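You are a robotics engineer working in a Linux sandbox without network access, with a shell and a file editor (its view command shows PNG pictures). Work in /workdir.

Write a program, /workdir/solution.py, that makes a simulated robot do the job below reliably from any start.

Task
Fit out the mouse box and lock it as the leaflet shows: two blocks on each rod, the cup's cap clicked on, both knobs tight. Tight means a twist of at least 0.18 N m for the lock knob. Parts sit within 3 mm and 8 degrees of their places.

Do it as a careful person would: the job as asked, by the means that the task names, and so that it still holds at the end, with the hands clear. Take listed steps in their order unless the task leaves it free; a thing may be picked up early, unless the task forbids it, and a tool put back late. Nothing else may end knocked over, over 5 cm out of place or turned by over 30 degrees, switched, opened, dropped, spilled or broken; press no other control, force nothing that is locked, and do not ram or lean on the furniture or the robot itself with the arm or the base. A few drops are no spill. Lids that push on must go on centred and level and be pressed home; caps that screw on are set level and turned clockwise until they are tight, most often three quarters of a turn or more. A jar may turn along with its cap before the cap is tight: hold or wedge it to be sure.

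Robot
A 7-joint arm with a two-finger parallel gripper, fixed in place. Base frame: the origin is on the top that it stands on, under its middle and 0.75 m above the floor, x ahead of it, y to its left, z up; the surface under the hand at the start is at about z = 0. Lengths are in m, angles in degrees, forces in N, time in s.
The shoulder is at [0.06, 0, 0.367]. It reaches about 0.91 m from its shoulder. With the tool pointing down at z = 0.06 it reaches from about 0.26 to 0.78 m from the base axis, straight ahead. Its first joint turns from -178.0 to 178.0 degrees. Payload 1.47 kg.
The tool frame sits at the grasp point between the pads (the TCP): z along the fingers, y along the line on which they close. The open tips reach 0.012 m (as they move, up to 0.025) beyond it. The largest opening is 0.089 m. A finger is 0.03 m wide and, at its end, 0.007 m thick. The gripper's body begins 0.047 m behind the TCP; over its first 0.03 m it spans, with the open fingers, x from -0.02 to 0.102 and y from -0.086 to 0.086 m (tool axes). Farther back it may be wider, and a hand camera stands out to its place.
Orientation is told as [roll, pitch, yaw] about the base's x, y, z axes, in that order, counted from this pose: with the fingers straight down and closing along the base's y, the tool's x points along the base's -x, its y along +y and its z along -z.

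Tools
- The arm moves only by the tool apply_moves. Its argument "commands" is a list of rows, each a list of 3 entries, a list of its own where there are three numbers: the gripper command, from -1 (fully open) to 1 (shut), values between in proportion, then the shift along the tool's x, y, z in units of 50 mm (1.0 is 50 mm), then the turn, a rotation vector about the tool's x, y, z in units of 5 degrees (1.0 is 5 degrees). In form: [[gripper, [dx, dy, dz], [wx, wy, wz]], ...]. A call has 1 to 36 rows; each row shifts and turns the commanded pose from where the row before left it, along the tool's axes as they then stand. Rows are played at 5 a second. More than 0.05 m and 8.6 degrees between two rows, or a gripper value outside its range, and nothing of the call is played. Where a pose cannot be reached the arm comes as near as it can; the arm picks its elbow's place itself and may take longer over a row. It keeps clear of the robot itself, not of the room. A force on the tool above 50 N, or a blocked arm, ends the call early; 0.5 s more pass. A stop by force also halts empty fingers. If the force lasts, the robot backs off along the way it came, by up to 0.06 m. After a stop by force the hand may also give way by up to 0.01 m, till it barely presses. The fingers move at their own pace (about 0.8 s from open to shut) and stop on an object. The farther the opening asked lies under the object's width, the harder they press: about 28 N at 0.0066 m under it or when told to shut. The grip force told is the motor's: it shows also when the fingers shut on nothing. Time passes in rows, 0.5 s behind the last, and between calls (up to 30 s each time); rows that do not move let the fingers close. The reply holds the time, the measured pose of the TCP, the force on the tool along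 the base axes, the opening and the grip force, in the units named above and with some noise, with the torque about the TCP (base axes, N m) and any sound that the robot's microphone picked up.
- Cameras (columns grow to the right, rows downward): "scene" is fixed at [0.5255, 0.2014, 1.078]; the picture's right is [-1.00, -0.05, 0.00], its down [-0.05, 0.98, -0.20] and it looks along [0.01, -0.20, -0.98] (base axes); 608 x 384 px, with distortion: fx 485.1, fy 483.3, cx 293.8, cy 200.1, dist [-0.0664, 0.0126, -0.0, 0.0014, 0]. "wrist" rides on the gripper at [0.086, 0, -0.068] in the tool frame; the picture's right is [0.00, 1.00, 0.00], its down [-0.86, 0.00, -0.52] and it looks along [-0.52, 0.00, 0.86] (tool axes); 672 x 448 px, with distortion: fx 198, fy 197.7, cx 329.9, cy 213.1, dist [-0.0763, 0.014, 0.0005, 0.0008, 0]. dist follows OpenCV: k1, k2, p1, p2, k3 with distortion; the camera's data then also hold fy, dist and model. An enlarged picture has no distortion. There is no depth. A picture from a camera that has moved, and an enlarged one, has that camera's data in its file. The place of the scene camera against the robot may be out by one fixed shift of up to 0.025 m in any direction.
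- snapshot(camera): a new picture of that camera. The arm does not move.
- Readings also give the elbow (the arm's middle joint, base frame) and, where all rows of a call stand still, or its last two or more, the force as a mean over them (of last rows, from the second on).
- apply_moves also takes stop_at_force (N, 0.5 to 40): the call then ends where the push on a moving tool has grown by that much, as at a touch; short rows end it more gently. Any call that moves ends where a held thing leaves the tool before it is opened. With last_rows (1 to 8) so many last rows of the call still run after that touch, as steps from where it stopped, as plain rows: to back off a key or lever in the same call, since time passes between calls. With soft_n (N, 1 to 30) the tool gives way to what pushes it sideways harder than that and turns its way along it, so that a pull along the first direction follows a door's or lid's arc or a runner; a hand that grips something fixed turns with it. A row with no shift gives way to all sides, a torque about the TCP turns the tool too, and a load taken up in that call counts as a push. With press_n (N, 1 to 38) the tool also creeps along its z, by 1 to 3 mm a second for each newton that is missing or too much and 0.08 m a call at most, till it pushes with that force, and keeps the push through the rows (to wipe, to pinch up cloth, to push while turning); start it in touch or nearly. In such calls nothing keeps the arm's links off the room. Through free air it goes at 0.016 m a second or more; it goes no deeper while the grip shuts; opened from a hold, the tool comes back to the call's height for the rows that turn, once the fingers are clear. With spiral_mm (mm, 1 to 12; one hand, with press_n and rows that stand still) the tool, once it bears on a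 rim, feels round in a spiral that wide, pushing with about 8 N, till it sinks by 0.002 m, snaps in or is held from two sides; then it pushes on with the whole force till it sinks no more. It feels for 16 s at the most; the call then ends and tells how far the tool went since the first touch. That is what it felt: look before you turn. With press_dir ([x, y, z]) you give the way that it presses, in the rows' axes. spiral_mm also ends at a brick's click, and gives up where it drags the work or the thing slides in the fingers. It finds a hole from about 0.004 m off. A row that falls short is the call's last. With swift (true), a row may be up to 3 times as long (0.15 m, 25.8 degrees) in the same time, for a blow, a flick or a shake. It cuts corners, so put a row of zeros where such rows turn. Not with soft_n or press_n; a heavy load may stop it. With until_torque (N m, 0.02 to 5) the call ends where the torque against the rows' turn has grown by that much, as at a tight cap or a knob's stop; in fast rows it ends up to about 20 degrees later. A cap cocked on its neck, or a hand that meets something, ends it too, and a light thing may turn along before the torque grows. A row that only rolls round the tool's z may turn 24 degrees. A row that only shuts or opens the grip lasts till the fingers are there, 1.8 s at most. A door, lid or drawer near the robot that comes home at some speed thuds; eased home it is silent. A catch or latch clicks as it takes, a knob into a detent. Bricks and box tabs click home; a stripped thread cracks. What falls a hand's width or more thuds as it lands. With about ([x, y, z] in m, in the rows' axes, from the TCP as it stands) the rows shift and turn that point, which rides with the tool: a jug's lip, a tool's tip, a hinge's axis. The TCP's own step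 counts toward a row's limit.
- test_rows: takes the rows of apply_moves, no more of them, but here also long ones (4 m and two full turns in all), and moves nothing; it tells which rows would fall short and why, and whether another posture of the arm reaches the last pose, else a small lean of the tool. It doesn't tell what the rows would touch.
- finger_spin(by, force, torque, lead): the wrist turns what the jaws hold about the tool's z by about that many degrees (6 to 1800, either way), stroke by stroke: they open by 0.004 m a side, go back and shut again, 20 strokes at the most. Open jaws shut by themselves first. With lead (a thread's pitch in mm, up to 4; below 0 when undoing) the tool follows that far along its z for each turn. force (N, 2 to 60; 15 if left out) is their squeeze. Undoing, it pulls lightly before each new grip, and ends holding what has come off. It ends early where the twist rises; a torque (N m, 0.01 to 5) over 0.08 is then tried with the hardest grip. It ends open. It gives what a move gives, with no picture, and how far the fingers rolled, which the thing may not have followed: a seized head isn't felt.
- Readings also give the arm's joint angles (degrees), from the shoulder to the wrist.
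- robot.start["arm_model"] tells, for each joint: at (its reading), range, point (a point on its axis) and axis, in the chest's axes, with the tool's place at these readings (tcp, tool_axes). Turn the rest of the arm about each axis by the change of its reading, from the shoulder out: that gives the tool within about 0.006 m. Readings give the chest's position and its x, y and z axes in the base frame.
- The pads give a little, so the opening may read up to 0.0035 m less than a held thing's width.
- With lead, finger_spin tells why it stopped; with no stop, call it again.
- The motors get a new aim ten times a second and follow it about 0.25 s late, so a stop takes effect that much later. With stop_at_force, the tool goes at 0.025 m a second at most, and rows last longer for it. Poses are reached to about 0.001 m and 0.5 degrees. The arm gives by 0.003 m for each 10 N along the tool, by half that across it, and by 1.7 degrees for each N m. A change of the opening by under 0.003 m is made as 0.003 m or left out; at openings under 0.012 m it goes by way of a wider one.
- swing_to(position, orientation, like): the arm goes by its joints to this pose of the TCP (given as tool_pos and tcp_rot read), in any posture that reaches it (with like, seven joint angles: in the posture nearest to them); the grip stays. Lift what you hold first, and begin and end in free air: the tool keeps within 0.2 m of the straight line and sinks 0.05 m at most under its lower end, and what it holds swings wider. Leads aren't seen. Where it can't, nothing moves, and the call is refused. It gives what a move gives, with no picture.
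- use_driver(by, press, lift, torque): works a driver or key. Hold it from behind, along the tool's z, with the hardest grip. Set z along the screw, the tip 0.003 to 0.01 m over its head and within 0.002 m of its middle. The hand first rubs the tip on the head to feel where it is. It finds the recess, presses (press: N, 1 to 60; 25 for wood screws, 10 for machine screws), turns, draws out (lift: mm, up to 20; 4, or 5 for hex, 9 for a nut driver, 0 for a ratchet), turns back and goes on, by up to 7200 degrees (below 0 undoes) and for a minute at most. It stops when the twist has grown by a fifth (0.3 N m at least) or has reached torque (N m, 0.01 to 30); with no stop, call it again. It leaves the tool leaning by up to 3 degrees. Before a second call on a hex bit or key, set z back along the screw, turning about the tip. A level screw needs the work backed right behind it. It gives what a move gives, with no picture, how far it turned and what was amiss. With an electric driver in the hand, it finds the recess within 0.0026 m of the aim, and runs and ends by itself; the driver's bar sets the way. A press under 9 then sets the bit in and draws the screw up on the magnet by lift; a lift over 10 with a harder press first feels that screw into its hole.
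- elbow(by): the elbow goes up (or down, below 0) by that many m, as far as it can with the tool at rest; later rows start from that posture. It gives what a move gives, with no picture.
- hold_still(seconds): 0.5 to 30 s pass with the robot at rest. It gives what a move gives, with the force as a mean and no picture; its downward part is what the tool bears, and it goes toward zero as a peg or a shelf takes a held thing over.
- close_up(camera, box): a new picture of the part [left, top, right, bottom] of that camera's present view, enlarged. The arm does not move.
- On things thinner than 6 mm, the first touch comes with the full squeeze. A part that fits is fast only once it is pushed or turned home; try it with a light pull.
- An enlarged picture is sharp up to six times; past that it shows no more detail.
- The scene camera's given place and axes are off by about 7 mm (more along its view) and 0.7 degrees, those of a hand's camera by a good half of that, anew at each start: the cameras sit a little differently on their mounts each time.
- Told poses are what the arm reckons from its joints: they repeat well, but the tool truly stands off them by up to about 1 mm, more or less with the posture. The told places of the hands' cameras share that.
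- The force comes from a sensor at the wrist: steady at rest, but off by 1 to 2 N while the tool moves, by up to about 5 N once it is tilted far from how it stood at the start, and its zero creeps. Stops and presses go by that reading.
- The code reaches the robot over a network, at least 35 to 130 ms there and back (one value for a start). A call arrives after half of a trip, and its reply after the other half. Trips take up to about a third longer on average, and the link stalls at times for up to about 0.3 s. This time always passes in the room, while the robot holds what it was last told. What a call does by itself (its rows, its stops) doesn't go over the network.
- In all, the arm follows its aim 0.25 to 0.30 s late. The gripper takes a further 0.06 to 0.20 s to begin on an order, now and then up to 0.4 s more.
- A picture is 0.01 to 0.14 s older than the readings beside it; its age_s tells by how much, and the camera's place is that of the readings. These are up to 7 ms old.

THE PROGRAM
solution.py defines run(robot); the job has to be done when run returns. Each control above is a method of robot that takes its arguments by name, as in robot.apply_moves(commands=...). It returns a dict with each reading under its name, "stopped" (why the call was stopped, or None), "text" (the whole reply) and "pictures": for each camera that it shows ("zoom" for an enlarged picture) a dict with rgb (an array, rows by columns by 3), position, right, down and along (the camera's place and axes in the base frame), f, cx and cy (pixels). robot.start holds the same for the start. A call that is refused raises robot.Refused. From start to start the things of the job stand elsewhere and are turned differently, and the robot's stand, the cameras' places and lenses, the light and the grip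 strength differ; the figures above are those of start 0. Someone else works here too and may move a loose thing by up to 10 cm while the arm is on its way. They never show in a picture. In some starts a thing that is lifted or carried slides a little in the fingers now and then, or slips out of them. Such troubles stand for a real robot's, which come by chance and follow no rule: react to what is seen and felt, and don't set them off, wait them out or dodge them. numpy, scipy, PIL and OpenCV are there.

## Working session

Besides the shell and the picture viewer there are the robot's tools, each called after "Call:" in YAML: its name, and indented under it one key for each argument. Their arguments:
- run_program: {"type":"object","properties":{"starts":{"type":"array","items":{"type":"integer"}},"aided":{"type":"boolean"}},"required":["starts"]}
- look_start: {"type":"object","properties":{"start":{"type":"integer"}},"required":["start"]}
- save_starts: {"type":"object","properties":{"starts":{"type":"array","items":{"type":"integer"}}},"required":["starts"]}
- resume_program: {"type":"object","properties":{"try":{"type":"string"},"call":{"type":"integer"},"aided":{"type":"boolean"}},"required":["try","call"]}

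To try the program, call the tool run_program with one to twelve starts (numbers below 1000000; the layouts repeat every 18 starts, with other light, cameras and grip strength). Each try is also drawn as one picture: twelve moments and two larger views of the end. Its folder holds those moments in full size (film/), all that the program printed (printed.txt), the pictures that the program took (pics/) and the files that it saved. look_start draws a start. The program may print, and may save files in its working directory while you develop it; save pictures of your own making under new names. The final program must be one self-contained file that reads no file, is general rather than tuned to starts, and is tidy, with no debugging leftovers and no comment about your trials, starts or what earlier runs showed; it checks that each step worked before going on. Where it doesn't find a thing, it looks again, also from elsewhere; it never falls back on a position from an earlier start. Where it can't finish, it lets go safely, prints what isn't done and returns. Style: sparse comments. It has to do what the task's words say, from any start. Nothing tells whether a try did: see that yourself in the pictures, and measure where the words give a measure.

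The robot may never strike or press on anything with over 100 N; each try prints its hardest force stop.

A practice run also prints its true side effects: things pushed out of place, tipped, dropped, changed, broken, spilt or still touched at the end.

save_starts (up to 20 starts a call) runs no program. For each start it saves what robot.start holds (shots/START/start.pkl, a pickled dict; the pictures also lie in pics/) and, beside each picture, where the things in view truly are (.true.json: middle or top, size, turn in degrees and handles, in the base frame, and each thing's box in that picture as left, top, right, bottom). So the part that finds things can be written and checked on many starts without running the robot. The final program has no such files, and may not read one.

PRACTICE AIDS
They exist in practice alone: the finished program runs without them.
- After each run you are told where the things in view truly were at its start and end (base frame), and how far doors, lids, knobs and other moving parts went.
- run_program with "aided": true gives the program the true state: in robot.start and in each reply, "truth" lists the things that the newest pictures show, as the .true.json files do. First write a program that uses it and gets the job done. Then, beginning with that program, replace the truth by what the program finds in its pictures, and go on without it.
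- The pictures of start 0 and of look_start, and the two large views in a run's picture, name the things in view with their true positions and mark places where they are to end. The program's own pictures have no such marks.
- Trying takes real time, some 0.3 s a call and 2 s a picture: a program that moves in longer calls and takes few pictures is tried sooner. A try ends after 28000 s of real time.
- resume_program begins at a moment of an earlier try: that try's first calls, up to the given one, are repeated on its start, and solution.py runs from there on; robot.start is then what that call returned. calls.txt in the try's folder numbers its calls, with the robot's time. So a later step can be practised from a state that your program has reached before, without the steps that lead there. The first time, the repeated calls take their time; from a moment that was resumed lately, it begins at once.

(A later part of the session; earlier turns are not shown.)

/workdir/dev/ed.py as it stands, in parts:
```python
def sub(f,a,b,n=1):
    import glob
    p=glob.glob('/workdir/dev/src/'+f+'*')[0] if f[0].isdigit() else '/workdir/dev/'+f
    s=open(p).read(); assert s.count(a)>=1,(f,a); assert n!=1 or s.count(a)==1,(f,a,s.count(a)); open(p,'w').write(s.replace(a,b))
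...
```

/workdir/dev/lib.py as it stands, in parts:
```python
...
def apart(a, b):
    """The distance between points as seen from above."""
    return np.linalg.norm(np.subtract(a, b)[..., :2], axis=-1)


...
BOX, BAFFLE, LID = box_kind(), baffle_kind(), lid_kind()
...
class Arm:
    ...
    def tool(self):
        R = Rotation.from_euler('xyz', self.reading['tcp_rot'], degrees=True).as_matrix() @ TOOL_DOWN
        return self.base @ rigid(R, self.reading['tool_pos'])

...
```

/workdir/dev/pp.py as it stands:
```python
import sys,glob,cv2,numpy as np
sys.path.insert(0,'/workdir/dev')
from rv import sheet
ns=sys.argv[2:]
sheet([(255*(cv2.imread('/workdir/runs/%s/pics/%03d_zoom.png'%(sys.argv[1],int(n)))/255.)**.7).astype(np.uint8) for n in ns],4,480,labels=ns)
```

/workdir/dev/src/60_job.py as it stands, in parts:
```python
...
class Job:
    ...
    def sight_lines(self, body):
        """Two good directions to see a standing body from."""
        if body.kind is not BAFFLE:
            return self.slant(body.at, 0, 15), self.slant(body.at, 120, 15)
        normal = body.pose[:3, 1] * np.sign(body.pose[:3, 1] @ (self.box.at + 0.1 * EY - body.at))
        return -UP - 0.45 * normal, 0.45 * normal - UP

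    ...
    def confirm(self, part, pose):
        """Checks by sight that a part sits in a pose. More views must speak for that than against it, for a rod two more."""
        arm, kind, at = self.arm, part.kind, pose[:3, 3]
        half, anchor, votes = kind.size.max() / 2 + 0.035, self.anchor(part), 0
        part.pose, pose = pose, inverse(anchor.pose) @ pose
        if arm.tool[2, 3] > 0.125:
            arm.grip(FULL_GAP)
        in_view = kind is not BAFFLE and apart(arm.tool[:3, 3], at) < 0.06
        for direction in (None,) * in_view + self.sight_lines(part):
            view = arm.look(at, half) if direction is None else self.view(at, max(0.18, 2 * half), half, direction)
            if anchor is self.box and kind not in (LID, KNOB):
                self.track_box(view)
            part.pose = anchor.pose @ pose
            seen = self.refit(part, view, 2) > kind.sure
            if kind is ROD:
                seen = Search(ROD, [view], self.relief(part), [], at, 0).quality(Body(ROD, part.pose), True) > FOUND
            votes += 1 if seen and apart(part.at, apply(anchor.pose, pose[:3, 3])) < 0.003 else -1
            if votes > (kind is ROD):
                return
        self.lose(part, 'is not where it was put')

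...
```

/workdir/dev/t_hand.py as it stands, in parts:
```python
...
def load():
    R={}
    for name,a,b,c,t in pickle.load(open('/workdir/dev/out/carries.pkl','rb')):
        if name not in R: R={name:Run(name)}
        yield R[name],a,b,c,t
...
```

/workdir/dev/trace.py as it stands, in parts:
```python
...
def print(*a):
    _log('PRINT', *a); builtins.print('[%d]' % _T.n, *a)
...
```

```bash
cd /workdir && python - <<'E'
import sys; sys.path.insert(0,'dev')
from ed import *
sub('60', """        in_view = kind is not BAFFLE and apart(arm.tool[:3, 3], at) < 0.06
        for direction in (None,) * in_view + self.sight_lines(part):""", """        in_view = kind is not BAFFLE and apart(arm.tool[:3, 3], at) < half + 0.01
        for direction in (None,) * int(in_view) + self.sight_lines(part):""")
E
grep -n "in_view" dev/src/60_job.py; cat dev/trace.py | head -120; cat dev/drop.py dev/drop4.py
```

```text
589:        in_view = kind is not BAFFLE and apart(arm.tool[:3, 3], at) < half + 0.01
590:        for direction in (None,) * int(in_view) + self.sight_lines(part):


# ======== development tracer (not part of the final program)
import resource, pickle, time, traceback, builtins
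np.set_printoptions(precision=1, suppress=True, linewidth=200)
_NAMES = {'baffle': 'baffle', 'rod': 'bait rod', 'block': 'bait block', 'cup': 'lure cup', 'cap': 'vented cap', 'knob': 'lock knob', 'lid': 'box lid'}
class _T: n = 0; truth = None; job = None; views = []; f = None; depth = 0; t0 = 0; notes = []; drop = None; carries = 0; cap = 900
def _log(*a):
    builtins.print('%3d %4.0f' % (_T.n, time.process_time()), ' ' * _T.depth, *a, file=_T.f, flush=True)
def print(*a):
    _log('PRINT', *a); builtins.print('[%d]' % _T.n, *a)
class _Proxy:
    def __init__(s, r): s._r = r; s.start = r.start; s.Refused = r.Refused
    def __getattr__(s, n):
        fn = getattr(s._r, n)
        def call(**k):
            if _T.n > _T.cap: raise RuntimeError('call cap')
            r = _inject(fn, n, k) if n == 'apply_moves' and _T.drop else fn(**k); _T.n += 1
            if n == 'close_up' and r.get('truth') is not None: t = r['truth']; _T.truth = t['things'] if isinstance(t, dict) else t
            if n == 'test_rows':
                if 'would fall short' in r: _log('test_rows', r['text'][:200].replace('\n', ' '))
            elif n != 'close_up':
                ex = [x for x in r['text'].split('\n') if x.split(':')[0] not in ('clock', 'tool_pos', 'tcp_rot', 'contact_force', 'torque', 'finger_gap', 'finger_force', 'joint angles', 'elbow', 'chest position', 'chest axes', "joints allow a turn about the tool's z of")]
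                p = apply(_T.job.arm.base, r['tool_pos']) * 1e3
                _log('.', n[:5], len(k.get('commands', [])), {a: b for a, b in k.items() if a not in ('commands', 'press_dir')} or '', p, 'F', r['contact_force'], 'gap %.1f' % (r['finger_gap'] * 1e3), 'J', np.round(r['joint angles']).astype(int).tolist(), 'el %.2f' % r['elbow'][2], ex or '')
            return r
        return call
def _inject(fn, n, k): return fn(**k)
def _err(b):
    if not _T.truth or b.kind.name not in _NAMES: return ''
    B = _T.job.arm.base; c = [(apply(B, t['centre']) - (0.010 * UP if b.kind is LID else 0), t) for t in _T.truth if t['name'] == _NAMES[b.kind.name]]
    if not c: return 'truth none'
    p, t = min(c, key=lambda c: np.linalg.norm(c[0] - b.at)); return 'err %s tilt %s' % ((b.at - p) * 1e3, t.get('tilt'))
def _b(b): return '%s %s tilt %.1f %s' % (b.kind.name, b.at * 1e3, b.tilt, _err(b))
def _wrap(cls, name, before=None, after=None):
    fn = getattr(cls, name)
    def w(s, *a, **k):
        if before: _log(name, before(s, *a, **k)); _T.depth += 1
        try: r = fn(s, *a, **k)
        finally: _T.depth -= bool(before)
        if after: _log(name, '->', after(s, r, *a, **k))
        return r
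    setattr(cls, name, w)
def _look(s, v, *a, **k):
    j = _T.job
    _T.views.append(dict(n=_T.n, base=s.base.copy(), mount=s.mount.copy(), tool=v.tool, gap=v.gap, truth=_T.truth, box=j.box.pose, caller=[f.name for f in traceback.extract_stack()[-9:] if f.name not in ('w', '_look', '<lambda>')],
                         parts=[(b.kind.name, b.pose.copy(), b is j.held) for b in j.parts + j.fixtures], in_hand=j.in_hand.pose.copy() if j.in_hand else None))
    pickle.dump(_T.views, open('views.pkl', 'wb')); return 'pic %d f %.0f' % (_T.n, v.f)
_wrap(Arm, 'look', None, _look)
_wrap(Job, 'survey_box', lambda s, r: r[:3, 3], lambda s, r, *a: '%s base %s yaw %.2f tilt %s mount %s %s' % (r, inverse(s.arm.base)[:3, 3] * 1e3, -turn_vector(s.arm.base[:3, :3])[2], turn_vector(s.box.pose[:3, :3]) * 10, s.arm.mount[:3, 3] * 1e3, turn_vector(s.arm.mount[:3, :3])))
_wrap(Job, 'track_box', None, lambda s, r, v: '%s %.2f q %.2f' % (s.box.at * 1e3, turn_vector(s.box.pose[:3, :3])[2], match(s.box, [v], s.relief())))
_wrap(Search, 'best', None, lambda s, r, R, at, up, c: '%s %s n=%d ' % (s.kind.name, 'standing' if up else 'fallen', len(at)) + '; '.join('%.2f %s t%.0f' % (q, (b.at * 1e3).round(), b.tilt) for q, b in r[:6]))
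_wrap(Job, 'press', None, lambda s, r, b, seat, f: '%s proud %.1f' % (r, (b.at[2] - seat.at[2]) * 1e3))
_wrap(Job, 'verify', None, lambda s, r, b: r)
_wrap(Job, 'note', None, lambda s, r, b: _b(b))
_wrap(Job, 'refit', None, lambda s, r, b, *a: '%.2f %s' % (r, _b(b)))
_wrap(Job, 'look_in_hand', None, lambda s, r, v, j: '%s %.2f hand %s axis %s %s' % (r, match(s.held, [v], s.relief()), s.in_hand.at * 1e3, s.in_hand.pose[:3, 2] * 57.3, _b(s.held)))
_wrap(Job, 'reachable', None, lambda s, p, *a: 'cost %.1f to %s w %.0f in hand %s lean %.0f open %.0f/%.0f' % (p.cost, p.seat.at * 1e3, p.grip.width * 1e3, inverse(p.grip.hand)[:3, 3] * 1e3, angle(p.pick.tool[:3, 2], -UP), p.pick.opening * 1e3, p.goal.stand(p.grip).opening * 1e3))
_wrap(Job, 'mouth', None, lambda s, r, *a: r * 1e3)
_wrap(Job, 'set_down', lambda s, seat, g, o, sp: g[:3, 3] * 1e3, lambda s, r, seat, g, o, sp: '%s off %s' % (r, (s.arm.tool[:3, 3] - g[:3, 3]) * 1e3))
_wrap(Job, 'drag', lambda s, b: _b(b), lambda s, r, b: b.at * 1e3)
for _n in ('fetch', 'confirm', 'click_on', 'tighten'): _wrap(Job, _n, lambda s, b, *a: _b(b))
_wrap(Job, 'deliver', lambda s, p: p.part.kind.name)
_wrap(Job, 'hunt', lambda s, l: (l.kind.name, l.near * 1e3), lambda s, r, l: _b(s.parts[-1]))
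_wrap(Job, 'inspect', lambda s, k, p, r, top, h: (k.kind.name, p * 1e3, r), lambda s, r, *a: r[1] and '%.2f %s' % (r[0], _b(r[1])))
for _n in ('survey', 'check_inside', 'put_down'): _wrap(Job, _n, lambda s: '')
_init = Job.__init__
def _new(s, robot): _T.job = s; _init(s, robot)
Job.__init__ = _new
_run = run
def run(robot):
    _T.f = open('log.txt', 'w')
    try: _run(_Proxy(robot))
    except Exception: _log(traceback.format_exc()); builtins.print(traceback.format_exc()[-700:])
    builtins.print('calls', _T.n, 'pics', len(_T.views), 'cpu %.0f' % time.process_time(), 'rss', resource.getrusage(resource.RUSAGE_SELF).ru_maxrss // 1024)


# ======== drop injector (development only)
_DROP = dict(baffle=0.5, rod=0.7, block=0.3, cup=0.6, cap=0.6, lid=0.3, knob=0.5)
_T.cap = 1700; _T.rng = None; _T.done = set(); _T.skip = set()
def _key(seat): return seat.kind.name, int(round(seat.at[0] / 0.06)), int(round(seat.at[2] / 0.016 - 0.2)) * (seat.kind is BLOCK)
def _inject(fn, n, k):
    if 'go' not in [f.name for f in traceback.extract_stack()[-7:]] or not _T.job.held: return fn(**k)
    rows = k['commands']; f = _T.drop; _T.drop = None
    i = int(f * len(rows)); o = float(np.clip(1 - 2 * (_T.job.width + 0.016) / FULL_GAP, -1, 1)); z = [[0, 0, 0], [0, 0, 0]]
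    rows = rows[:i] + [[o, *r[1:]] for r in (rows[i:] + [[0, *z]] * 3)[:3]] + [[1.0, *z]] * 4
    _log('INJECT', _T.job.held.kind.name, '%.2f' % f); builtins.print('[%d] INJECT %s %.2f' % (_T.n, _T.job.held.kind.name, f))
    if len(rows) > 36: fn(commands=rows[:-8]); _T.n += 1; rows = rows[-8:]
    r = fn(commands=rows); r['stopped'] = 'left the tool'; return r
_deliver = Job.deliver
def _dl(s, plan):
    if _T.rng is None: _T.rng = np.random.default_rng(int(s.robot.start['pictures']['wrist']['rgb'].astype(np.int64).sum()))
    key = _key(plan.seat)
    if s.on_box(plan.seat) and key not in _T.done:
        _T.done.add(key)
        if _T.rng.random() < _DROP.get(plan.part.kind.name, 0): _T.drop = float(max(_T.rng.uniform(0.05, 1), _T.rng.uniform(-0.5, 1)))
    return _deliver(s, plan)
Job.deliver = _dl
_open = Job.open_seats
Job.open_seats = lambda s: [seat for seat in _open(s) if _key(seat) not in _T.skip]
def _work(self):
    self.find_box(); self.survey()
    last, steps = None, 0
    while (seats := self.open_seats()):
        steps = steps + 1 if last == _key(seats[0]) else 1; last = _key(seats[0]); ok = steps < 12
        if ok:
            try: self.step(seats[0])
            except (Trouble, self.robot.Refused) as trouble: ok = self.recover(trouble)
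        if not ok:
            print('GIVEN UP', last); _T.skip.add(last)
            if last[0] in ('rod', 'block'): _T.skip |= {_key(s) for s in self.seats() if s.kind is BLOCK and _key(s)[1] == last[1]}
            if last[0] == 'cup': _T.skip.add(('cap', 0, 0))
            if last[0] == 'lid' or self.held: return
            self.checked = True
Job.work = _work

_DROP = dict(baffle=0.0, rod=0.8, block=0.9)
_T.cap = 1100
_open2 = Job.open_seats
Job.open_seats = lambda s: [seat for seat in _open2(s) if seat.kind in (BAFFLE, ROD) or seat.kind is BLOCK and seat.at[2] < 0.06]
_inj0 = _inject
def _inject(fn, n, k):
    if 'go' in [f.name for f in traceback.extract_stack()[-6:]] and _T.job.held:
        _T.drop = 0.97 if _T.job.held.kind is BLOCK else min(0.98, (_T.rng.integers(1, 8) + 0.1) / len(k['commands']))
    else: return fn(**k)
    return _inj0(fn, n, k)
```

```bash
cd /workdir && ls runs/043_start113; ls runs/043_start113/pics | head -100 | tr '\n' ' '; grep -n "" runs/043_start113/log.txt | sed -n 1,400p | cut -c1-190 | grep -n -i -E "drop|slip|lost|not |hunt" | head -30
```

```text
calls.txt
film
film.png
log.txt
pics
printed.txt
solution.py
views.pkl
000_scene.json 000_scene.png 000_wrist.json 000_wrist.png 002_zoom.json 002_zoom.png 005_zoom.json 005_zoom.png 008_zoom.json 008_zoom.png 011_zoom.json 011_zoom.png 014_zoom.json 014_zoom.png 017_zoom.json 017_zoom.png 020_zoom.json 020_zoom.png 023_zoom.json 023_zoom.png 027_zoom.json 027_zoom.png 030_zoom.json 030_zoom.png 034_zoom.json 034_zoom.png 037_zoom.json 037_zoom.png 040_zoom.json 040_zoom.png 044_zoom.json 044_zoom.png 048_zoom.json 048_zoom.png 052_zoom.json 052_zoom.png 056_zoom.json 056_zoom.png 059_zoom.json 059_zoom.png 063_zoom.json 063_zoom.png 067_zoom.json 067_zoom.png 070_zoom.json 070_zoom.png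 074_zoom.json 074_zoom.png 082_zoom.json 082_zoom.png 086_zoom.json 086_zoom.png 101_zoom.json 101_zoom.png 104_zoom.json 104_zoom.png 112_zoom.json 112_zoom.png 116_zoom.json 116_zoom.png 128_zoom.json 128_zoom.png 131_zoom.json 131_zoom.png 139_zoom.json 139_zoom.png 145_zoom.json 145_zoom.png 148_zoom.json 148_zoom.png 151_zoom.json 151_zoom.png 155_zoom.json 155_zoom.png 158_zoom.json 158_zoom.png 162_zoom.json 162_zoom.png 165_zoom.json 165_zoom.png 169_zoom.json 169_zoom.png 172_zoom.json 172_zoom.png 175_zoom.json 175_zoom.png 179_zoom.json 179_zoom.png 182_zoom.json 182_zoom.png 185_zoom.json 185_zoom.png 189_zoom.json 189_zoom.png 192_zoom.json 192_zoom.png 195_zoom.json 195_zoom.png 199_zoom.json 199_zoom.png 217:217:119   26  PRINT the rod slipped out
218:218:119   26  hunt ('rod', array([-48.1, -64.9, 150.2]))
```

```bash
cd /workdir && sed -n 200,300p runs/043_start113/log.txt | cut -c1-210; python - <<'E'
import pickle, numpy as np
V=pickle.load(open('/workdir/runs/043_start113/views.pkl','rb'))
seen=set()
for v in V:
    if v['n']>110 and v['truth']:
        rods=[(np.round((v['base'][:3,:3]@t['centre']+v['base'][:3,3])*1e3).tolist(), t.get('tilt')) for t in v['truth'] if t['name']=='bait rod']
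        k=str(rods)
        if k not in seen: print(v['n'],rods); seen.add(k)
E
```

```text
107   26  fetch rod [-185.1  -75.7   28.9] tilt 0.0 err [ 1.5 -1.9  1.2] tilt 0
108   26   reachable -> cost 0.1 to [ 65.2 -30.4  54.9] w 6 in hand [ 0.   0.  30.7] lean 0 open 18/18
109   26   . apply 9  [-184.6  -75.5  109.6] F [-0.1, 0.0, -0.1] gap 40.0 J [15, 10, 3, 148, -2, 22, -50] el 0.65 
110   26   look -> pic 110 f 878
110   26   refit -> 0.86 rod [-185.   -75.9   28.9] tilt 0.2 err [ 1.5 -2.1  1.2] tilt 0
111   26   reachable -> cost 0.0 to [ 65.2 -30.4  54.9] w 6 in hand [ 0.   0.  30.7] lean 0 open 18/18
112   26   . apply 2  [-185.3  -75.6  104.4] F [-0.2, -0.2, 0.5] gap 18.0 J [16, 11, 2, 148, 0, 20, -41] el 0.64 
113   26   . apply 1  [-184.6  -75.6  104.5] F [0.0, 0.0, 0.1] gap 18.0 J [17, 11, 1, 148, -2, 21, -39] el 0.65 
114   26   . apply 1  [-186.1  -75.9  104.3] F [-0.3, -0.5, 0.0] gap 18.0 J [16, 11, 2, 148, 0, 20, -41] el 0.65 
115   26   . apply 12 {'stop_at_force': 8} [-184.7  -75.6   59.6] F [-0.3, 0.0, 0.2] gap 18.0 J [17, 20, 1, 147, -2, 13, -40] el 0.62 
116   26   . apply 1  [-184.7  -75.4   59.2] F [-2.0, 0.6, -0.1] gap 6.0 J [17, 20, 1, 147, -2, 13, -40] el 0.62 ['mean force: [-0.92, 0.37, -0.03]']
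117   26   look -> pic 117 f 640
117   26   look_in_hand -> True 0.23 hand [-0.4  0.3 30.3] axis [ -0.3  -0.1 -57.3] rod [-185.   -75.9   28.9] tilt 0.2 err [ 0.8 -1.4  1.2] tilt 1
118   26   . apply 4  [-184.7  -76.    76.3] F [-0.3, -0.1, -0.1] gap 6.0 J [17, 17, 1, 147, -2, 16, -40] el 0.63 
118   26  deliver rod
118   26   INJECT rod 0.39
119   26   . apply 18  [-48.1 -64.9 150.2] F [-0.4, 0.1, -0.1] gap 0.0 J [23, 21, 3, 121, -2, 38, -40] el 0.62 ['mean force: [-0.36, 0.1, -0.09]']
119   26  PRINT the rod slipped out
119   26  hunt ('rod', array([-48.1, -64.9, 150.2]))
121   26   . apply 4  [-112.7  -64.6  245.9] F [0.0, -0.1, -0.3] gap 88.7 J [20, -7, 3, 144, 14, 29, -34] el 0.66 
122   26   look -> pic 122 f 377
122   27   best -> rod standing n=36169 -1.20 [ 82. -74.  52.] t0; -4.59 [-106.   43.   84.] t90; -4.66 [ 66. -72. 105.] t0; -4.83 [-84. -69. 105.] t0
122   28   best -> rod fallen n=66000 0.51 [-107.  -77.   26.] t11; -0.02 [-176.  -75.   38.] t24; -0.26 [ 56. -38.  64.] t19; -1.07 [-104.  -76.   48.] t12; -4.99 [ 75. -70.  78.] t46
122   28   inspect ('rod', array([-102.8,  -77.1,   37.8]), 0.045)
124   28    . apply 14  [-102.3  -61.   155.2] F [-0.1, -0.2, 0.1] gap 88.7 J [22, 14, 1, 130, 11, 40, 59] el 0.64 
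125   28    look -> pic 125 f 554
127   28    . apply 9  [-87.3 -68.3 156.2] F [-0.3, -0.4, -0.2] gap 88.7 J [29, 13, -6, 133, 16, 30, 114] el 0.64 
128   28    look -> pic 128 f 548
130   28    . apply 22  [-120.7  -77.7  155.4] F [0.1, 0.0, -0.1] gap 88.7 J [15, 15, 9, 128, -7, 45, -16] el 0.64 
131   28    look -> pic 131 f 551
131   29    best -> rod standing n=14878 0.26 [-99. -69.  52.] t0; -4.75 [-109.  -45.   84.] t90; -5.08 [-66. -68.  84.] t90; -7.74 [-82. -70.  84.] t90
131   32    best -> rod fallen n=78000 0.29 [-98. -68.  45.] t3; 0.27 [-106. -144.   17.] t71; -0.61 [-99. -74.  50.] t2; -4.08 [-82. -70.  79.] t89; -4.08 [-86. -70.  79.] t89
131   32   inspect -> 0.29 rod [-98.3 -68.3  44.6] tilt 3.1 err [ 1.3  4.6 -5.1] tilt 0
131   32   inspect ('rod', array([-169.1,  -73.9,   15. ]), 0.045)
133   32    . apply 12  [-168.2  -57.4  132.9] F [-0.6, -0.1, -0.2] gap 88.7 J [18, 8, 2, 143, 13, 32, 54] el 0.65 
134   32    look -> pic 134 f 554
136   32    . apply 9  [-163.3  -51.   130.6] F [-0.3, -0.1, -0.3] gap 88.7 J [27, 5, -3, 155, 10, 9, 119] el 0.66 
137   32    look -> pic 137 f 549
139   32    . apply 27  [-183.9  -82.1  133.1] F [-0.1, -0.2, 0.0] gap 88.7 J [12, 9, 8, 143, -14, 34, -43] el 0.65 
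140   32    look -> pic 140 f 551
140   33    best -> rod standing n=4654 0.02 [-180.  -80.   29.] t0; -0.58 [-189.  -85.   23.] t90; -0.58 [-191.  -86.   23.] t90; -1.46 [-118.  -76.   31.] t90
140   36    best -> rod fallen n=78000 0.04 [-178. -137.   15.] t62; -0.06 [-182. -141.    7.] t81; -0.36 [-104.  -76.   45.] t14; -0.85 [-183. -141.   10.] t59; -2.35 [-105.  -75.   60.] t14
140   36   inspect -> 0.04 rod [-177.9 -137.    14.7] tilt 61.9 err [ 63.8 -63.  -13. ] tilt 0
140   36   inspect ('rod', array([-48.1, -64.9,  41. ]), 0.06)
142   36    . apply 4  [-65.3 -64.3 158. ] F [0.1, -0.1, 0.2] gap 88.7 J [21, 22, 6, 117, -6, 49, -13] el 0.62 
143   36    look -> pic 143 f 442
145   36    . apply 10  [-102.8 -105.3  137.9] F [-0.5, -0.3, 0.0] gap 88.7 J [-24, 18, 41, 142, 28, 10, -120] el 0.63 
146   36    look -> pic 146 f 446
148   36    . apply 5  [-56.6 -80.1 159.5] F [-0.3, -0.2, 0.2] gap 88.7 J [18, 21, 9, 120, -17, 43, -66] el 0.62 
149   36    look -> pic 149 f 445
149   38    best -> rod standing n=28359 0.05 [-108.  -71.   52.] t0; -1.46 [-92. -71.  52.] t0; -5.01 [-67. -69.  84.] t90; -7.59 [-80. -69.  84.] t90
149   40    best -> rod fallen n=78000 0.19 [ -55. -140.   10.] t72; 0.18 [ -82. -141.    7.] t88; 0.15 [ -99. -141.    7.] t89; 0.13 [ -62. -141.    8.] t79; 0.03 [-108.  -71.   51.] t0
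149   40   inspect -> 0.19 rod [ -55.2 -139.8   10.5] tilt 72.3 err [ 44.4 -67.  -39.2] tilt 0
151   40   . apply 7  [-161.3  -45.8  244.7] F [-0.1, -0.4, -0.2] gap 88.7 J [13, -16, 8, 152, 22, 33, -56] el 0.66 
152   40   look -> pic 152 f 376
152   41   best -> rod standing n=39654 0.38 [-11. -54.  55.] t0; 0.20 [-67. -35.  55.] t0; 0.01 [-70. -37.  67.] t0; -4.62 [-108.   44.   84.] t90
152   42   best -> rod fallen n=66000 0.49 [-179.  -72.   39.] t18; 0.49 [-179.  -72.   39.] t18; -0.05 [-98. -84.  28.] t10; -0.70 [ -79. -149.   66.] t25; -4.33 [-107.   -2.  101.] t22
154   42   . apply 4  [-116.   -16.8  151.8] F [0.2, -0.2, -0.2] gap 88.7 J [18, 6, 12, 149, 30, 14, -58] el 0.65 
155   42   look -> pic 155 f 389
155   42   best -> rod standing n=32321 0.28 [-15. -44.  55.] t0; -4.42 [-109.   41.   84.] t90; -4.42 [-109.   42.   84.] t90; -4.68 [-84.  65.  84.] t90
155   43   best -> rod fallen n=66000 0.34 [-66. -32.  63.] t12; 0.18 [-61. -22.  62.] t8; -1.28 [-108.   45.   76.] t17; -2.11 [-109.   46.   75.] t59; -3.01 [-109.   36.   84.] t58
155   43   inspect ('rod', array([-99.5,  43.1,  40.8]), 0.045)
157   43    . apply 14  [-104.5   59.5  158.7] F [-0.1, -0.4, 0.0] gap 88.7 J [34, 10, 4, 136, 11, 38, 59] el 0.65 
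158   43    look -> pic 158 f 551
160   44    . apply 19  [-107.1   28.   158.3] F [0.2, 0.1, 0.0] gap 88.7 J [25, 10, 13, 135, -15, 39, -55] el 0.65 
161   44    look -> pic 161 f 551
163   44    . apply 9  [-116.7   43.1  158.8] F [-0.3, -0.4, 0.3] gap 88.7 J [28, 10, 10, 133, -4, 44, -4] el 0.65 
164   44    look -> pic 164 f 551
164   45    best -> rod standing n=24382 0.15 [-105.   63.   55.] t0; -4.75 [-109.   44.   84.] t90; -4.83 [-106.   44.   84.] t90; -4.96 [-84.  69.  84.] t90
164   47    best -> rod fallen n=72000 -0.28 [-144.   -4.   24.] t29; -1.46 [-110.   46.   73.] t47; -2.00 [-109.   46.   73.] t61; -2.05 [-110.   45.   72.] t64; -3.97 [-107.   43.   79.] t87
164   47   inspect -> 0.18 rod [-100.6   45.4   54.8] tilt 0.0 err [ -1.  118.3   5.1] tilt 0
164   47   inspect ('rod', array([-66.3, -31.6,  62.5]), 0.045)
166   47    . apply 10  [-70.8 -15.1 180.3] F [-0.2, -0.1, 0.4] gap 88.7 J [31, 14, -3, 124, 10, 46, 52] el 0.64 
167   47    look -> pic 167 f 551
169   48    . apply 24  [-96.3 -80.6 167.4] F [0.0, -0.2, 0.1] gap 88.7 J [-1, 10, 21, 139, 28, 23, -142] el 0.65 
170   48    look -> pic 170 f 551
172   48    . apply 8  [-77.8 -43.7 179.7] F [-0.1, 0.1, 0.3] gap 88.7 J [23, 15, 7, 124, -12, 47, -50] el 0.64 
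173   48    look -> pic 173 f 549
173   49    best -> rod standing n=16624 -1.28 [-67. -76.  31.] t90; -1.35 [-52. -76.  31.] t90; -4.97 [-109.  -18.   84.] t90; -5.00 [-109.  -20.   84.] t90
173   51    best -> rod fallen n=78000 -0.45 [-86. -77.  41.] t31; -0.53 [-71. -79.  51.] t83; -3.26 [-94. -74.  64.] t44; -3.99 [-86. -68.  79.] t82; -4.09 [-83. -69.  77.] t90
173   51   inspect -> -0.45 rod [-86.1 -77.2  41.1] tilt 31.0 err [13.5 -4.4 -8.6] tilt 0
173   51   inspect ('rod', array([-54.8,  -0.2,  40.8]), 0.085)
175   52    . apply 18  [-56.8   5.9 183.9] F [0.1, -0.4, 0.1] gap 88.7 J [32, 15, -1, 122, 10, 47, 54] el 0.64 
176   52    look -> pic 176 f 385
178   52    . apply 7  [-75.2  40.6 176.7] F [-0.3, -0.4, -0.5] gap 88.7 J [48, 5, -10, 144, -19, 17, 132] el 0.65 
179   52    look -> pic 179 f 387
181   52    . apply 17  [-61.2   1.1 184. ] F [0.2, 0.1, -0.1] gap 88.7 J [31, 17, 3, 118, -3, 52, -9] el 0.63 
182   52    look -> pic 182 f 385
182   54    best -> rod standing n=60915 -1.34 [-132.   -9.   52.] t0; -1.38 [-133.    8.   52.] t0; -4.82 [-109.   43.   84.] t90; -4.84 [-109.   41.   84.] t90
182   56    best -> rod fallen n=78000 -1.24 [-133.    9.   51.] t5; -2.47 [-110.   47.   72.] t71; -2.69 [-108.   45.   77.] t64; -3.55 [-109.   43.   77.] t83; -3.84 [-109.   46.   77.] t89
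182   56   inspect -> 0.12 rod [ -2.4 -40.6  54.8] tilt 0.0 err [97.2 32.3  5.2] tilt 0
184   56   . apply 4  [ -7.5  -2.  151.6] F [-0.3, -0.1, 0.4] gap 88.7 J [28, 19, 6, 130, 4, 15, -15] el 0.63 
185   56   look -> pic 185 f 388
185   57   best -> rod standing n=32249 0.23 [ -1. -18.  55.] t0; 0.11 [73. 66. 34.] t90; -0.06 [ 64. -26.  67.] t0; -4.78 [ 8. 65. 84.] t90
185   58   best -> rod fallen n=66000 0.40 [-11. -26.  48.] t30; 0.35 [ 64. -27.  63.] t9; 0.34 [ 64. -27.  64.] t9; 0.31 [-13. -29.  49.] t26; -3.68 [102.  -2.  98.] t19
185   58   inspect ('rod', array([99.7, 25.2, 40.9]), 0.045)
187   58    . apply 18  [ 88.9  69.4 150.7] F [0.1, -0.5, -0.1] gap 88.7 J [72, 37, -30, 107, 18, 27, 110] el 0.57 
188   58    look -> pic 188 f 551
190   58    . apply 32  [108.1  10.4 158.6] F [-0.2, 0.1, 0.5] gap 88.7 J [23, 42, 20, 89, -26, 49, -110] el 0.55 
191   58    look -> pic 191 f 551
193   58    . apply 9  [ 91.9  11.9 158.7] F [-0.2, -0.1, 0.0] gap 88.7 J [34, 43, 8, 83, -15, 59, -56] el 0.55 
117 [([-186.0, -75.0, 28.0], 1), ([-242.0, -74.0, 28.0], 0)]
122 [([-100.0, -73.0, 50.0], 0), ([-242.0, -74.0, 28.0], 0)]
577 [([-100.0, -73.0, 50.0], 0), ([-241.0, -75.0, 28.0], 0)]
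582 [([-100.0, -73.0, 50.0], 0), ([-163.0, -43.0, 7.0], 90)]
602 [([-100.0, -73.0, 50.0], 0), ([-2.0, 180.0, 28.0], 90)]
611 [([-100.0, -73.0, 50.0], 0), ([-1.0, 181.0, 7.0], 90)]
628 [([-100.0, -73.0, 50.0], 0), ([-3.0, 181.0, 7.0], 89)]
631 [([-100.0, -73.0, 50.0], 0), ([-63.0, -30.0, 90.0], 1)]
```

View /workdir/runs/043_start113/film.png

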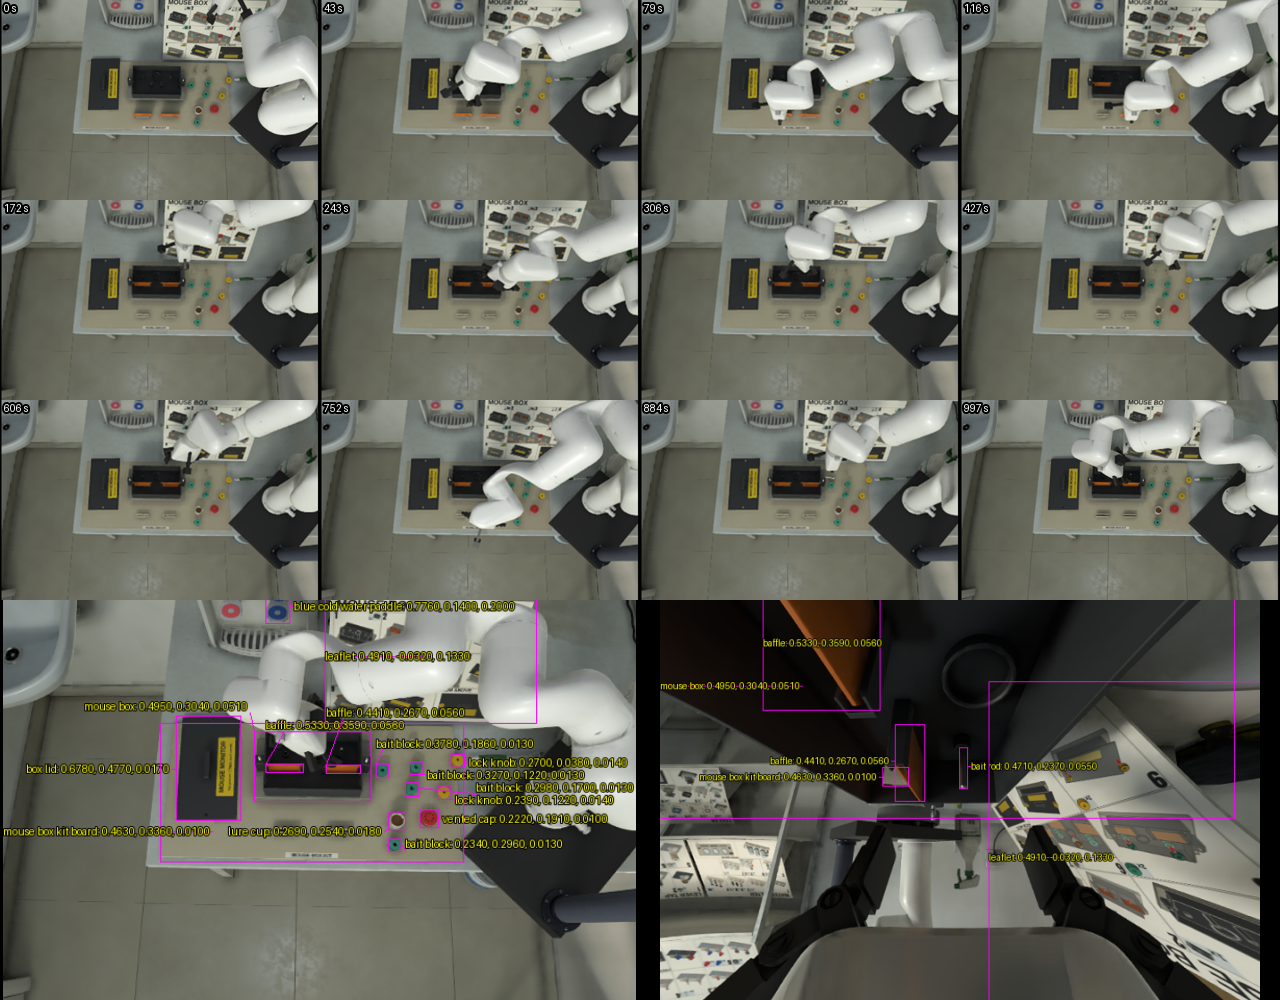

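```bash
cd /workdir && python dev/pp.py 043_start113 122 125 128 131; grep -n "class Search" -A 175 dev/src/35_search.py; grep -n "^BOX\|^ROD \|^ROD=\|^FLOOR\|def box_\|^BOARD" dev/src/20_models.py
```

```text
42:class Search:
43-    """Scores many poses of one kind of part near a point against some views, leaving out what is known."""
44-
45-    def __init__(self, kind, views, relief, known, centre, radius):
46-        self.kind, self.views, self.relief, self.centre, self.radius = kind, views, relief, centre, radius
47-        known = [body for body in known if body.kind is kind or not kind.colour and body.kind not in (LID, ROD_HOLDER)]
48-        self.free = [view.clear * (1 - view.cover(known)) for view in views]
49-        self.depths = [free * view.depths(relief) for view, free in zip(views, self.free)]
50-        self.masks = [free * cv2.GaussianBlur(view.cue(kind, centre), (0, 0), 1.5)
51-                      for view, free in zip(views, self.free) if kind is not ROD_HOLDER]
52-        self.random = np.random.default_rng(0)
53-
54-    def votes(self, R, at, blur):
55-        """For each pose, how well its edges and its colour agree with what is in sight."""
56-        kind, sums = self.kind, np.zeros((2, 2, len(at)))
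57-        sketch, weights = kind.sketch[:, :6].astype(np.float32), kind.sketch[:, 6] / (kind.sketch[:, 6] > 0).sum()
58-        waist = sum(kind.pinches[0].patch[1:]) / 2
59-        for i, view in enumerate(self.views):
60-            grain = np.dstack([view.blurred_grain(blur, self.centre), self.depths[i]])
61-            colour = np.dstack([self.masks[i], self.depths[i]]) if self.masks else None
62-            for some in batches(len(at)):
63-                centres, frames = apply(inverse(view.pose), at[some]), view.pose[:3, :3].T @ R[some]
64-                if kind.round:
65-                    axes = frames[..., 2] * -np.sign(dot(frames[..., 2], centres))[:, None]
66-                    centres = centres + (frames[..., 2] - axes) * waist
67-                    near = unit(across(-centres, axes))
68-                    frames = np.stack([np.cross(near, axes), near, axes], -1)
69-                centres, frames = centres.astype(np.float32)[..., None], frames.astype(np.float32)
70-
71-                def project(points):
72-                    v = frames @ points.T.astype(np.float32) + centres
73-                    depth = np.maximum(v[:, 2], 0.01)
74-                    return (v[:, :2] / depth[:, None] * view.f).transpose(0, 2, 1) + view.centre.astype(np.float32), depth
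75-
76-                pixels, depth = project(sketch[:, :3])
77-                values = sample(grain, pixels)
78-                seen = values[..., 2] > depth - 0.004
79-                votes = agreement(values, project(sketch[:, :3] + MM * sketch[:, 3:])[0] - pixels) * seen
80-                sums[0][:, some] += np.where(weights > 0, votes, votes.clip(0)) @ weights, seen @ weights.clip(0)
81-                if self.masks:
82-                    pixels, depth = project(kind.core)
83-                    values = sample(colour, pixels)
84-                    seen = values[..., 1] > depth - 0.004
85-                    sums[1][:, some] += (values[..., 0] * seen).mean(1), seen.mean(1)
86-        return sums[:, 0] / np.maximum(sums[:, 1], 0.3 + 0.25 * len(self.views))
87-
88-    def score(self, R, at, blur):
89-        return [1, 0.6] @ self.votes(R, at, blur)
90-
91-    def merit(self, body):
92-        return self.score(body.pose[None, :3, :3], body.at[None], 0.6 * MM)[0]
93-
94-    def gleam(self, tops):
95-        """How clearly a round spot of bare steel, as wide as a rod, shows at each of some points."""
96-        marks = tops[:, None] + np.vstack([circle(0, 0, 0, 1.3 * MM, 4), circle(0, 0, 0, 5 * MM, 10)])[:, :3]
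97-        total, count = np.zeros((2, len(tops)))
98-        for view, depths in zip(self.views, self.depths):
99-            values = np.array([sample(view.channel(name), view.project(marks)) / full
100-                               for name, full in (('grey', 0.25), ('steel', 0.05))])
101-            contrast = values[..., :4].mean(2) - np.sort(values[..., 4:])[..., -2]
102-            seen = sample(depths, view.project(tops)) > apply(inverse(view.pose), tops)[:, 2] - 0.004
103-            total, count = total + contrast.max(0).clip(0, 1) * seen, count + seen
104-        return total / np.maximum(count, 0.6 * len(self.views))
105-
106-    def rods_on_end(self):
107-        """The best matches among rods that stand free, found by their tops."""
108-        _, at = self.flat()
109-        gleams, found = self.gleam(at + ROD.size[2] / 2 * UP), []
110-        while len(found) < 3 and gleams.max(initial=0) > 0.3:
111-            body = Body(ROD, rigid(at=at[gleams.argmax()]))
112-            gleams[apart(at, body.at) < 0.008] = 0
113-            found.append((self.quality(body, True), body))
114-        return found
115-
116-    def quality(self, body, flat):
117-        """Fits a body to its edges; the share that match, less what speaks against it."""
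118-        share = fit(body, self.views, self.relief, *(((2, 2, 0.1), (0.05, 0.05, 2)) if flat else (2, 4)), (2, 1, 0.6))
119-        edges, colour = self.votes(body.pose[None, :3, :3], body.at[None], 0.6 * MM)[:, 0]
120-        if self.masks and (self.kind is not ROD or body.tilt > 30):
121-            share *= min(1, colour / 0.6)
122-        if self.kind is ROD:
123-            in_sight = np.mean([len(contours(body, view, self.relief)[0]) for view in self.views])
124-            share *= np.clip(edges / 0.3, 0, 1) * min(1, in_sight / 40)
125-            if body.tilt < 10:
126-                share = 0.6 * share + 0.45 * self.gleam(body.top[None])[0]
127-        if self.kind in (CUP, CAP) and wrong_way_up(body, self.views, self.relief):
128-            share -= 0.15
129-        return share - 0.05 * (not flat) - unsteadiness(body, self.relief)
130-
131-    def bench(self, spots):
132-        """The height of the board or the table, whichever a part at each spot rests on."""
133-        return BOARD_TOP * on_board(spots, 0.0015 if self.kind is ROD else 0.008)
134-
135-    def flat(self, tilts=(0,)):
136-        """Poses that rest flat at some tilts; for a coloured part, only near its colour."""
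137-        kind = self.kind
138-        spots = disc(*self.centre[:2], 0, self.radius, (2 if kind.round else 8 if kind is LID else 3) * MM)
139-        spots[:, 2] = np.maximum(self.relief.under(spots), self.bench(spots))
140-        spots = spots[(spots[:, 1] > BOARD[2] - 0.015) & (spots[:, 2] < 0.095)]
141-        coloured = np.full(len(spots), not self.masks)
142-        for view, mask in zip(self.views, self.masks):
143-            blobs = cv2.morphologyEx((mask > 0.5).astype(np.uint8), cv2.MORPH_OPEN, None)
144-            distance = sample(cv2.distanceTransform(1 - blobs, cv2.DIST_L2, 3), view.project(spots + kind.size.min() / 2 * UP))
145-            coloured |= distance < {LID: 0.05, ROD: 0.002}.get(kind, 0.012) * view.scale(self.centre)
146-        poses = []
147-        for tilt in tilts:
148-            endwise = kind.round and tilt != 90
149-            headings = [0] if endwise else range(0, 180 if kind.round or kind.either_way_up else 360, 10 if kind.round else 6)
150-            at = spots[coloured | (kind is ROD and endwise)]
151-            for R in turn(np.outer(headings, UP)) @ turn(tilt * EX):
152-                poses.append((np.tile(R, (len(at), 1, 1)), at - (kind.hull @ R[2]).min() * UP))
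153-        return map(np.concatenate, zip(*poses))
154-
155-    def askew(self, seats, count=60000):
156-        """Poses of all sorts that lean on something or stick in a seat."""
157-        kind, random, poses = self.kind, self.random, []
158-        cloud = kind.cloud
159-        probes = np.vstack([cloud[random.integers(len(cloud), size=30)], kind.hull[::len(kind.hull) // 16 + 1]]) * 0.93
160-        for i, view in enumerate(self.views):
161-            pixels = grid(*map(np.arange, view.rgb.shape[:2]))[:, ::-1]
162-            weights = cv2.distanceTransform(np.uint8((self.masks or self.free)[i] > 0.5), cv2.DIST_L2, 3).ravel()
163-            weights = weights.clip(0, 0.01 * view.scale(self.centre)) ** 2.0
164-            weights *= apart(view.on_level(pixels, self.centre[2]), self.centre) < self.radius + 0.01
165-            for _ in batches(count // len(self.views) * weights.any()) if weights.any() else ():
166-                through = pixels[random.choice(len(pixels), 6000, p=weights / weights.sum(dtype=float))]
167-                tilts = np.degrees(np.arccos(random.uniform(0.4 if kind is LID else -1, 1, 6000)))
168-                spins = np.where(random.random(6000) < 0.5, random.choice([0, 90, 180, 270], 6000), random.uniform(0, 360, 6000))
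169-                R = Rotation.from_euler('zxz', np.c_[spins, tilts, random.uniform(0, 360, 6000)], degrees=True).as_matrix()
170-                middle, z = R @ kind.core.mean(0), random.uniform(0.01, 0.09, (6000, 1))
171-                for _ in range(2):
172-                    at = view.on_level(through, z) - middle
173-                    at[:, 2] += self.relief.shortfall(probes @ R.transpose(0, 2, 1) + at[:, None], 5 * (kind is LID))
174-                    z = (at + middle)[:, 2:].clip(0, 0.13)
175-                poses.append((R, at))
176-        for seat in seats:
177-            R = turn(random.normal(0, (12, 12, 3), (6000, 3)) * random.random((6000, 1)) * 2) @ seat.pose[:3, :3]
178-            foot = seat.at + (random.uniform(0, seat.entry, (6000, 1)) - kind.size[2] / 2) * UP
179-            poses.append((R, foot + R[..., 2] * kind.size[2] / 2 + random.normal(0, 2 * MM, (6000, 3))))
180-        return map(np.concatenate, zip(*poses)) if poses else ((), ())
181-
182-    def anyhow(self, seats=()):
183-        """The best matches, however the part may lie."""
184-        found = self.best(*self.flat(self.kind.rests), True, 4) + (self.rods_on_end() if self.kind is ROD else [])
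185-        for quality, body in self.best(*self.askew(seats), False, 5):
186-            found.append((quality, next((other for _, other in found if alike(body, other, 0.004, 5)), body)))
187-        for _, body in sorted(found, key=lambda lead: -lead[0])[:3 * (self.kind in LOOKALIKES)]:
188-            other = Body(self.kind, body.pose @ LOOKALIKES[self.kind])
189-            found.append((self.quality(other, abs((body.tilt + 1) % 90 - 1) < 0.5), other))
190-        return sorted(found, key=lambda lead: -lead[0])
191-
192-    def best(self, R, at, flat, count):
193-        """Refines the likeliest poses that lie apart; returns their qualities and bodies, the best first."""
194-        if not len(at):
195-            return []
196-        kind, found = self.kind, []
197-        coarse, lever = (1.2 if kind.round else 6 if kind is LID else 3) * MM, kind.size.max() / 2
198-        order = np.argsort(-self.score(R, at, coarse))[:3000]
199-        cells = np.round(np.c_[at[order] / (5 * coarse), R[order, :, 2] * 3])
200-        order = order[np.sort(np.unique(cells, axis=0, return_index=True)[1])[:30 if flat else 120]]
201-        R, at, each = R[order], at[order], np.arange(len(order))
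202-        for size in coarse * np.array([2, 2, 1.5, 1.5, 1, 1, 0.6, 0.4]):
203-            noise = self.random.normal(0, size, (2, len(at), 40, 3)) * np.linspace(0, 1, 40)[:, None]
204-            turns = turn(np.degrees(noise[0] / lever).reshape(-1, 3) * (UP if flat else 1.5)).reshape(-1, 40, 3, 3) @ R[:, None]
205-            places = at[:, None] + noise[1] * [1, 1, not flat]
206-            places[..., 2] += flat * (self.bench(places) - self.bench(at)[:, None])
207-            scores = self.score(turns.reshape(-1, 3, 3), places.reshape(-1, 3), size / 2).reshape(-1, 40)
208-            R, at, scores = (values[each, scores.argmax(1)] for values in (turns, places, scores))
209-        while len(found) < count and scores.max() > (0.3 if kind.colour else 0.06):
210-            body = Body(kind, rigid(R[scores.argmax()], at[scores.argmax()]))
211-            scores[(np.linalg.norm(at - body.at, axis=1) < 0.012) & (R[..., 2] @ body.pose[:3, 2] > 0.95)] = -1
212-            if kind is LID:  # its long edges match even where it is far out along them
213-                shifts = np.outer(np.arange(-0.06, 0.06, 0.002), body.pose[:3, 0])
214-                body.pose = moved(body.pose, shifts[likeness(body, self.views, self.relief, shifts, 2 * MM).argmax()])
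215-            found.append((self.quality(body, flat), body))
216-        return sorted(found, key=lambda lead: -lead[0])
4:BOARD, BOARD_TOP = (-0.35, 0.35, -0.125, 0.215), 0.005
5:FLOOR, RIM = 0.031, 0.081
145:def box_kind():
160:BOX, BAFFLE, LID = box_kind(), baffle_kind(), lid_kind()
161:ROD = round_kind('rod', [[(2, 24), (3, 23)]], [(2, 24)], 17, True, sure=0.42)[ WARN:0@0.383] global loadsave.cpp:275 findDecoder imread_('/workdir/runs/043_start113/pics/122_zoom.png'): can't open/read file: check file path/integrity
Traceback (most recent call last):
  File "/workdir/dev/pp.py", line 5, in <module>
    sheet([(255*(cv2.imread('/workdir/runs/%s/pics/%03d_zoom.png'%(sys.argv[1],int(n)))/255.)**.7).astype(np.uint8) for n in ns],4,480,labels=ns)
                 ~~~~~~~~~~~~~~~~~~~~~~~~~~~~~~~~~~~~~~~~~~~~~~~~~~~~~~~~~~~~~~~~~~~~~~^~~~~
TypeError: unsupported operand type(s) for /: 'NoneType' and 'float'
```

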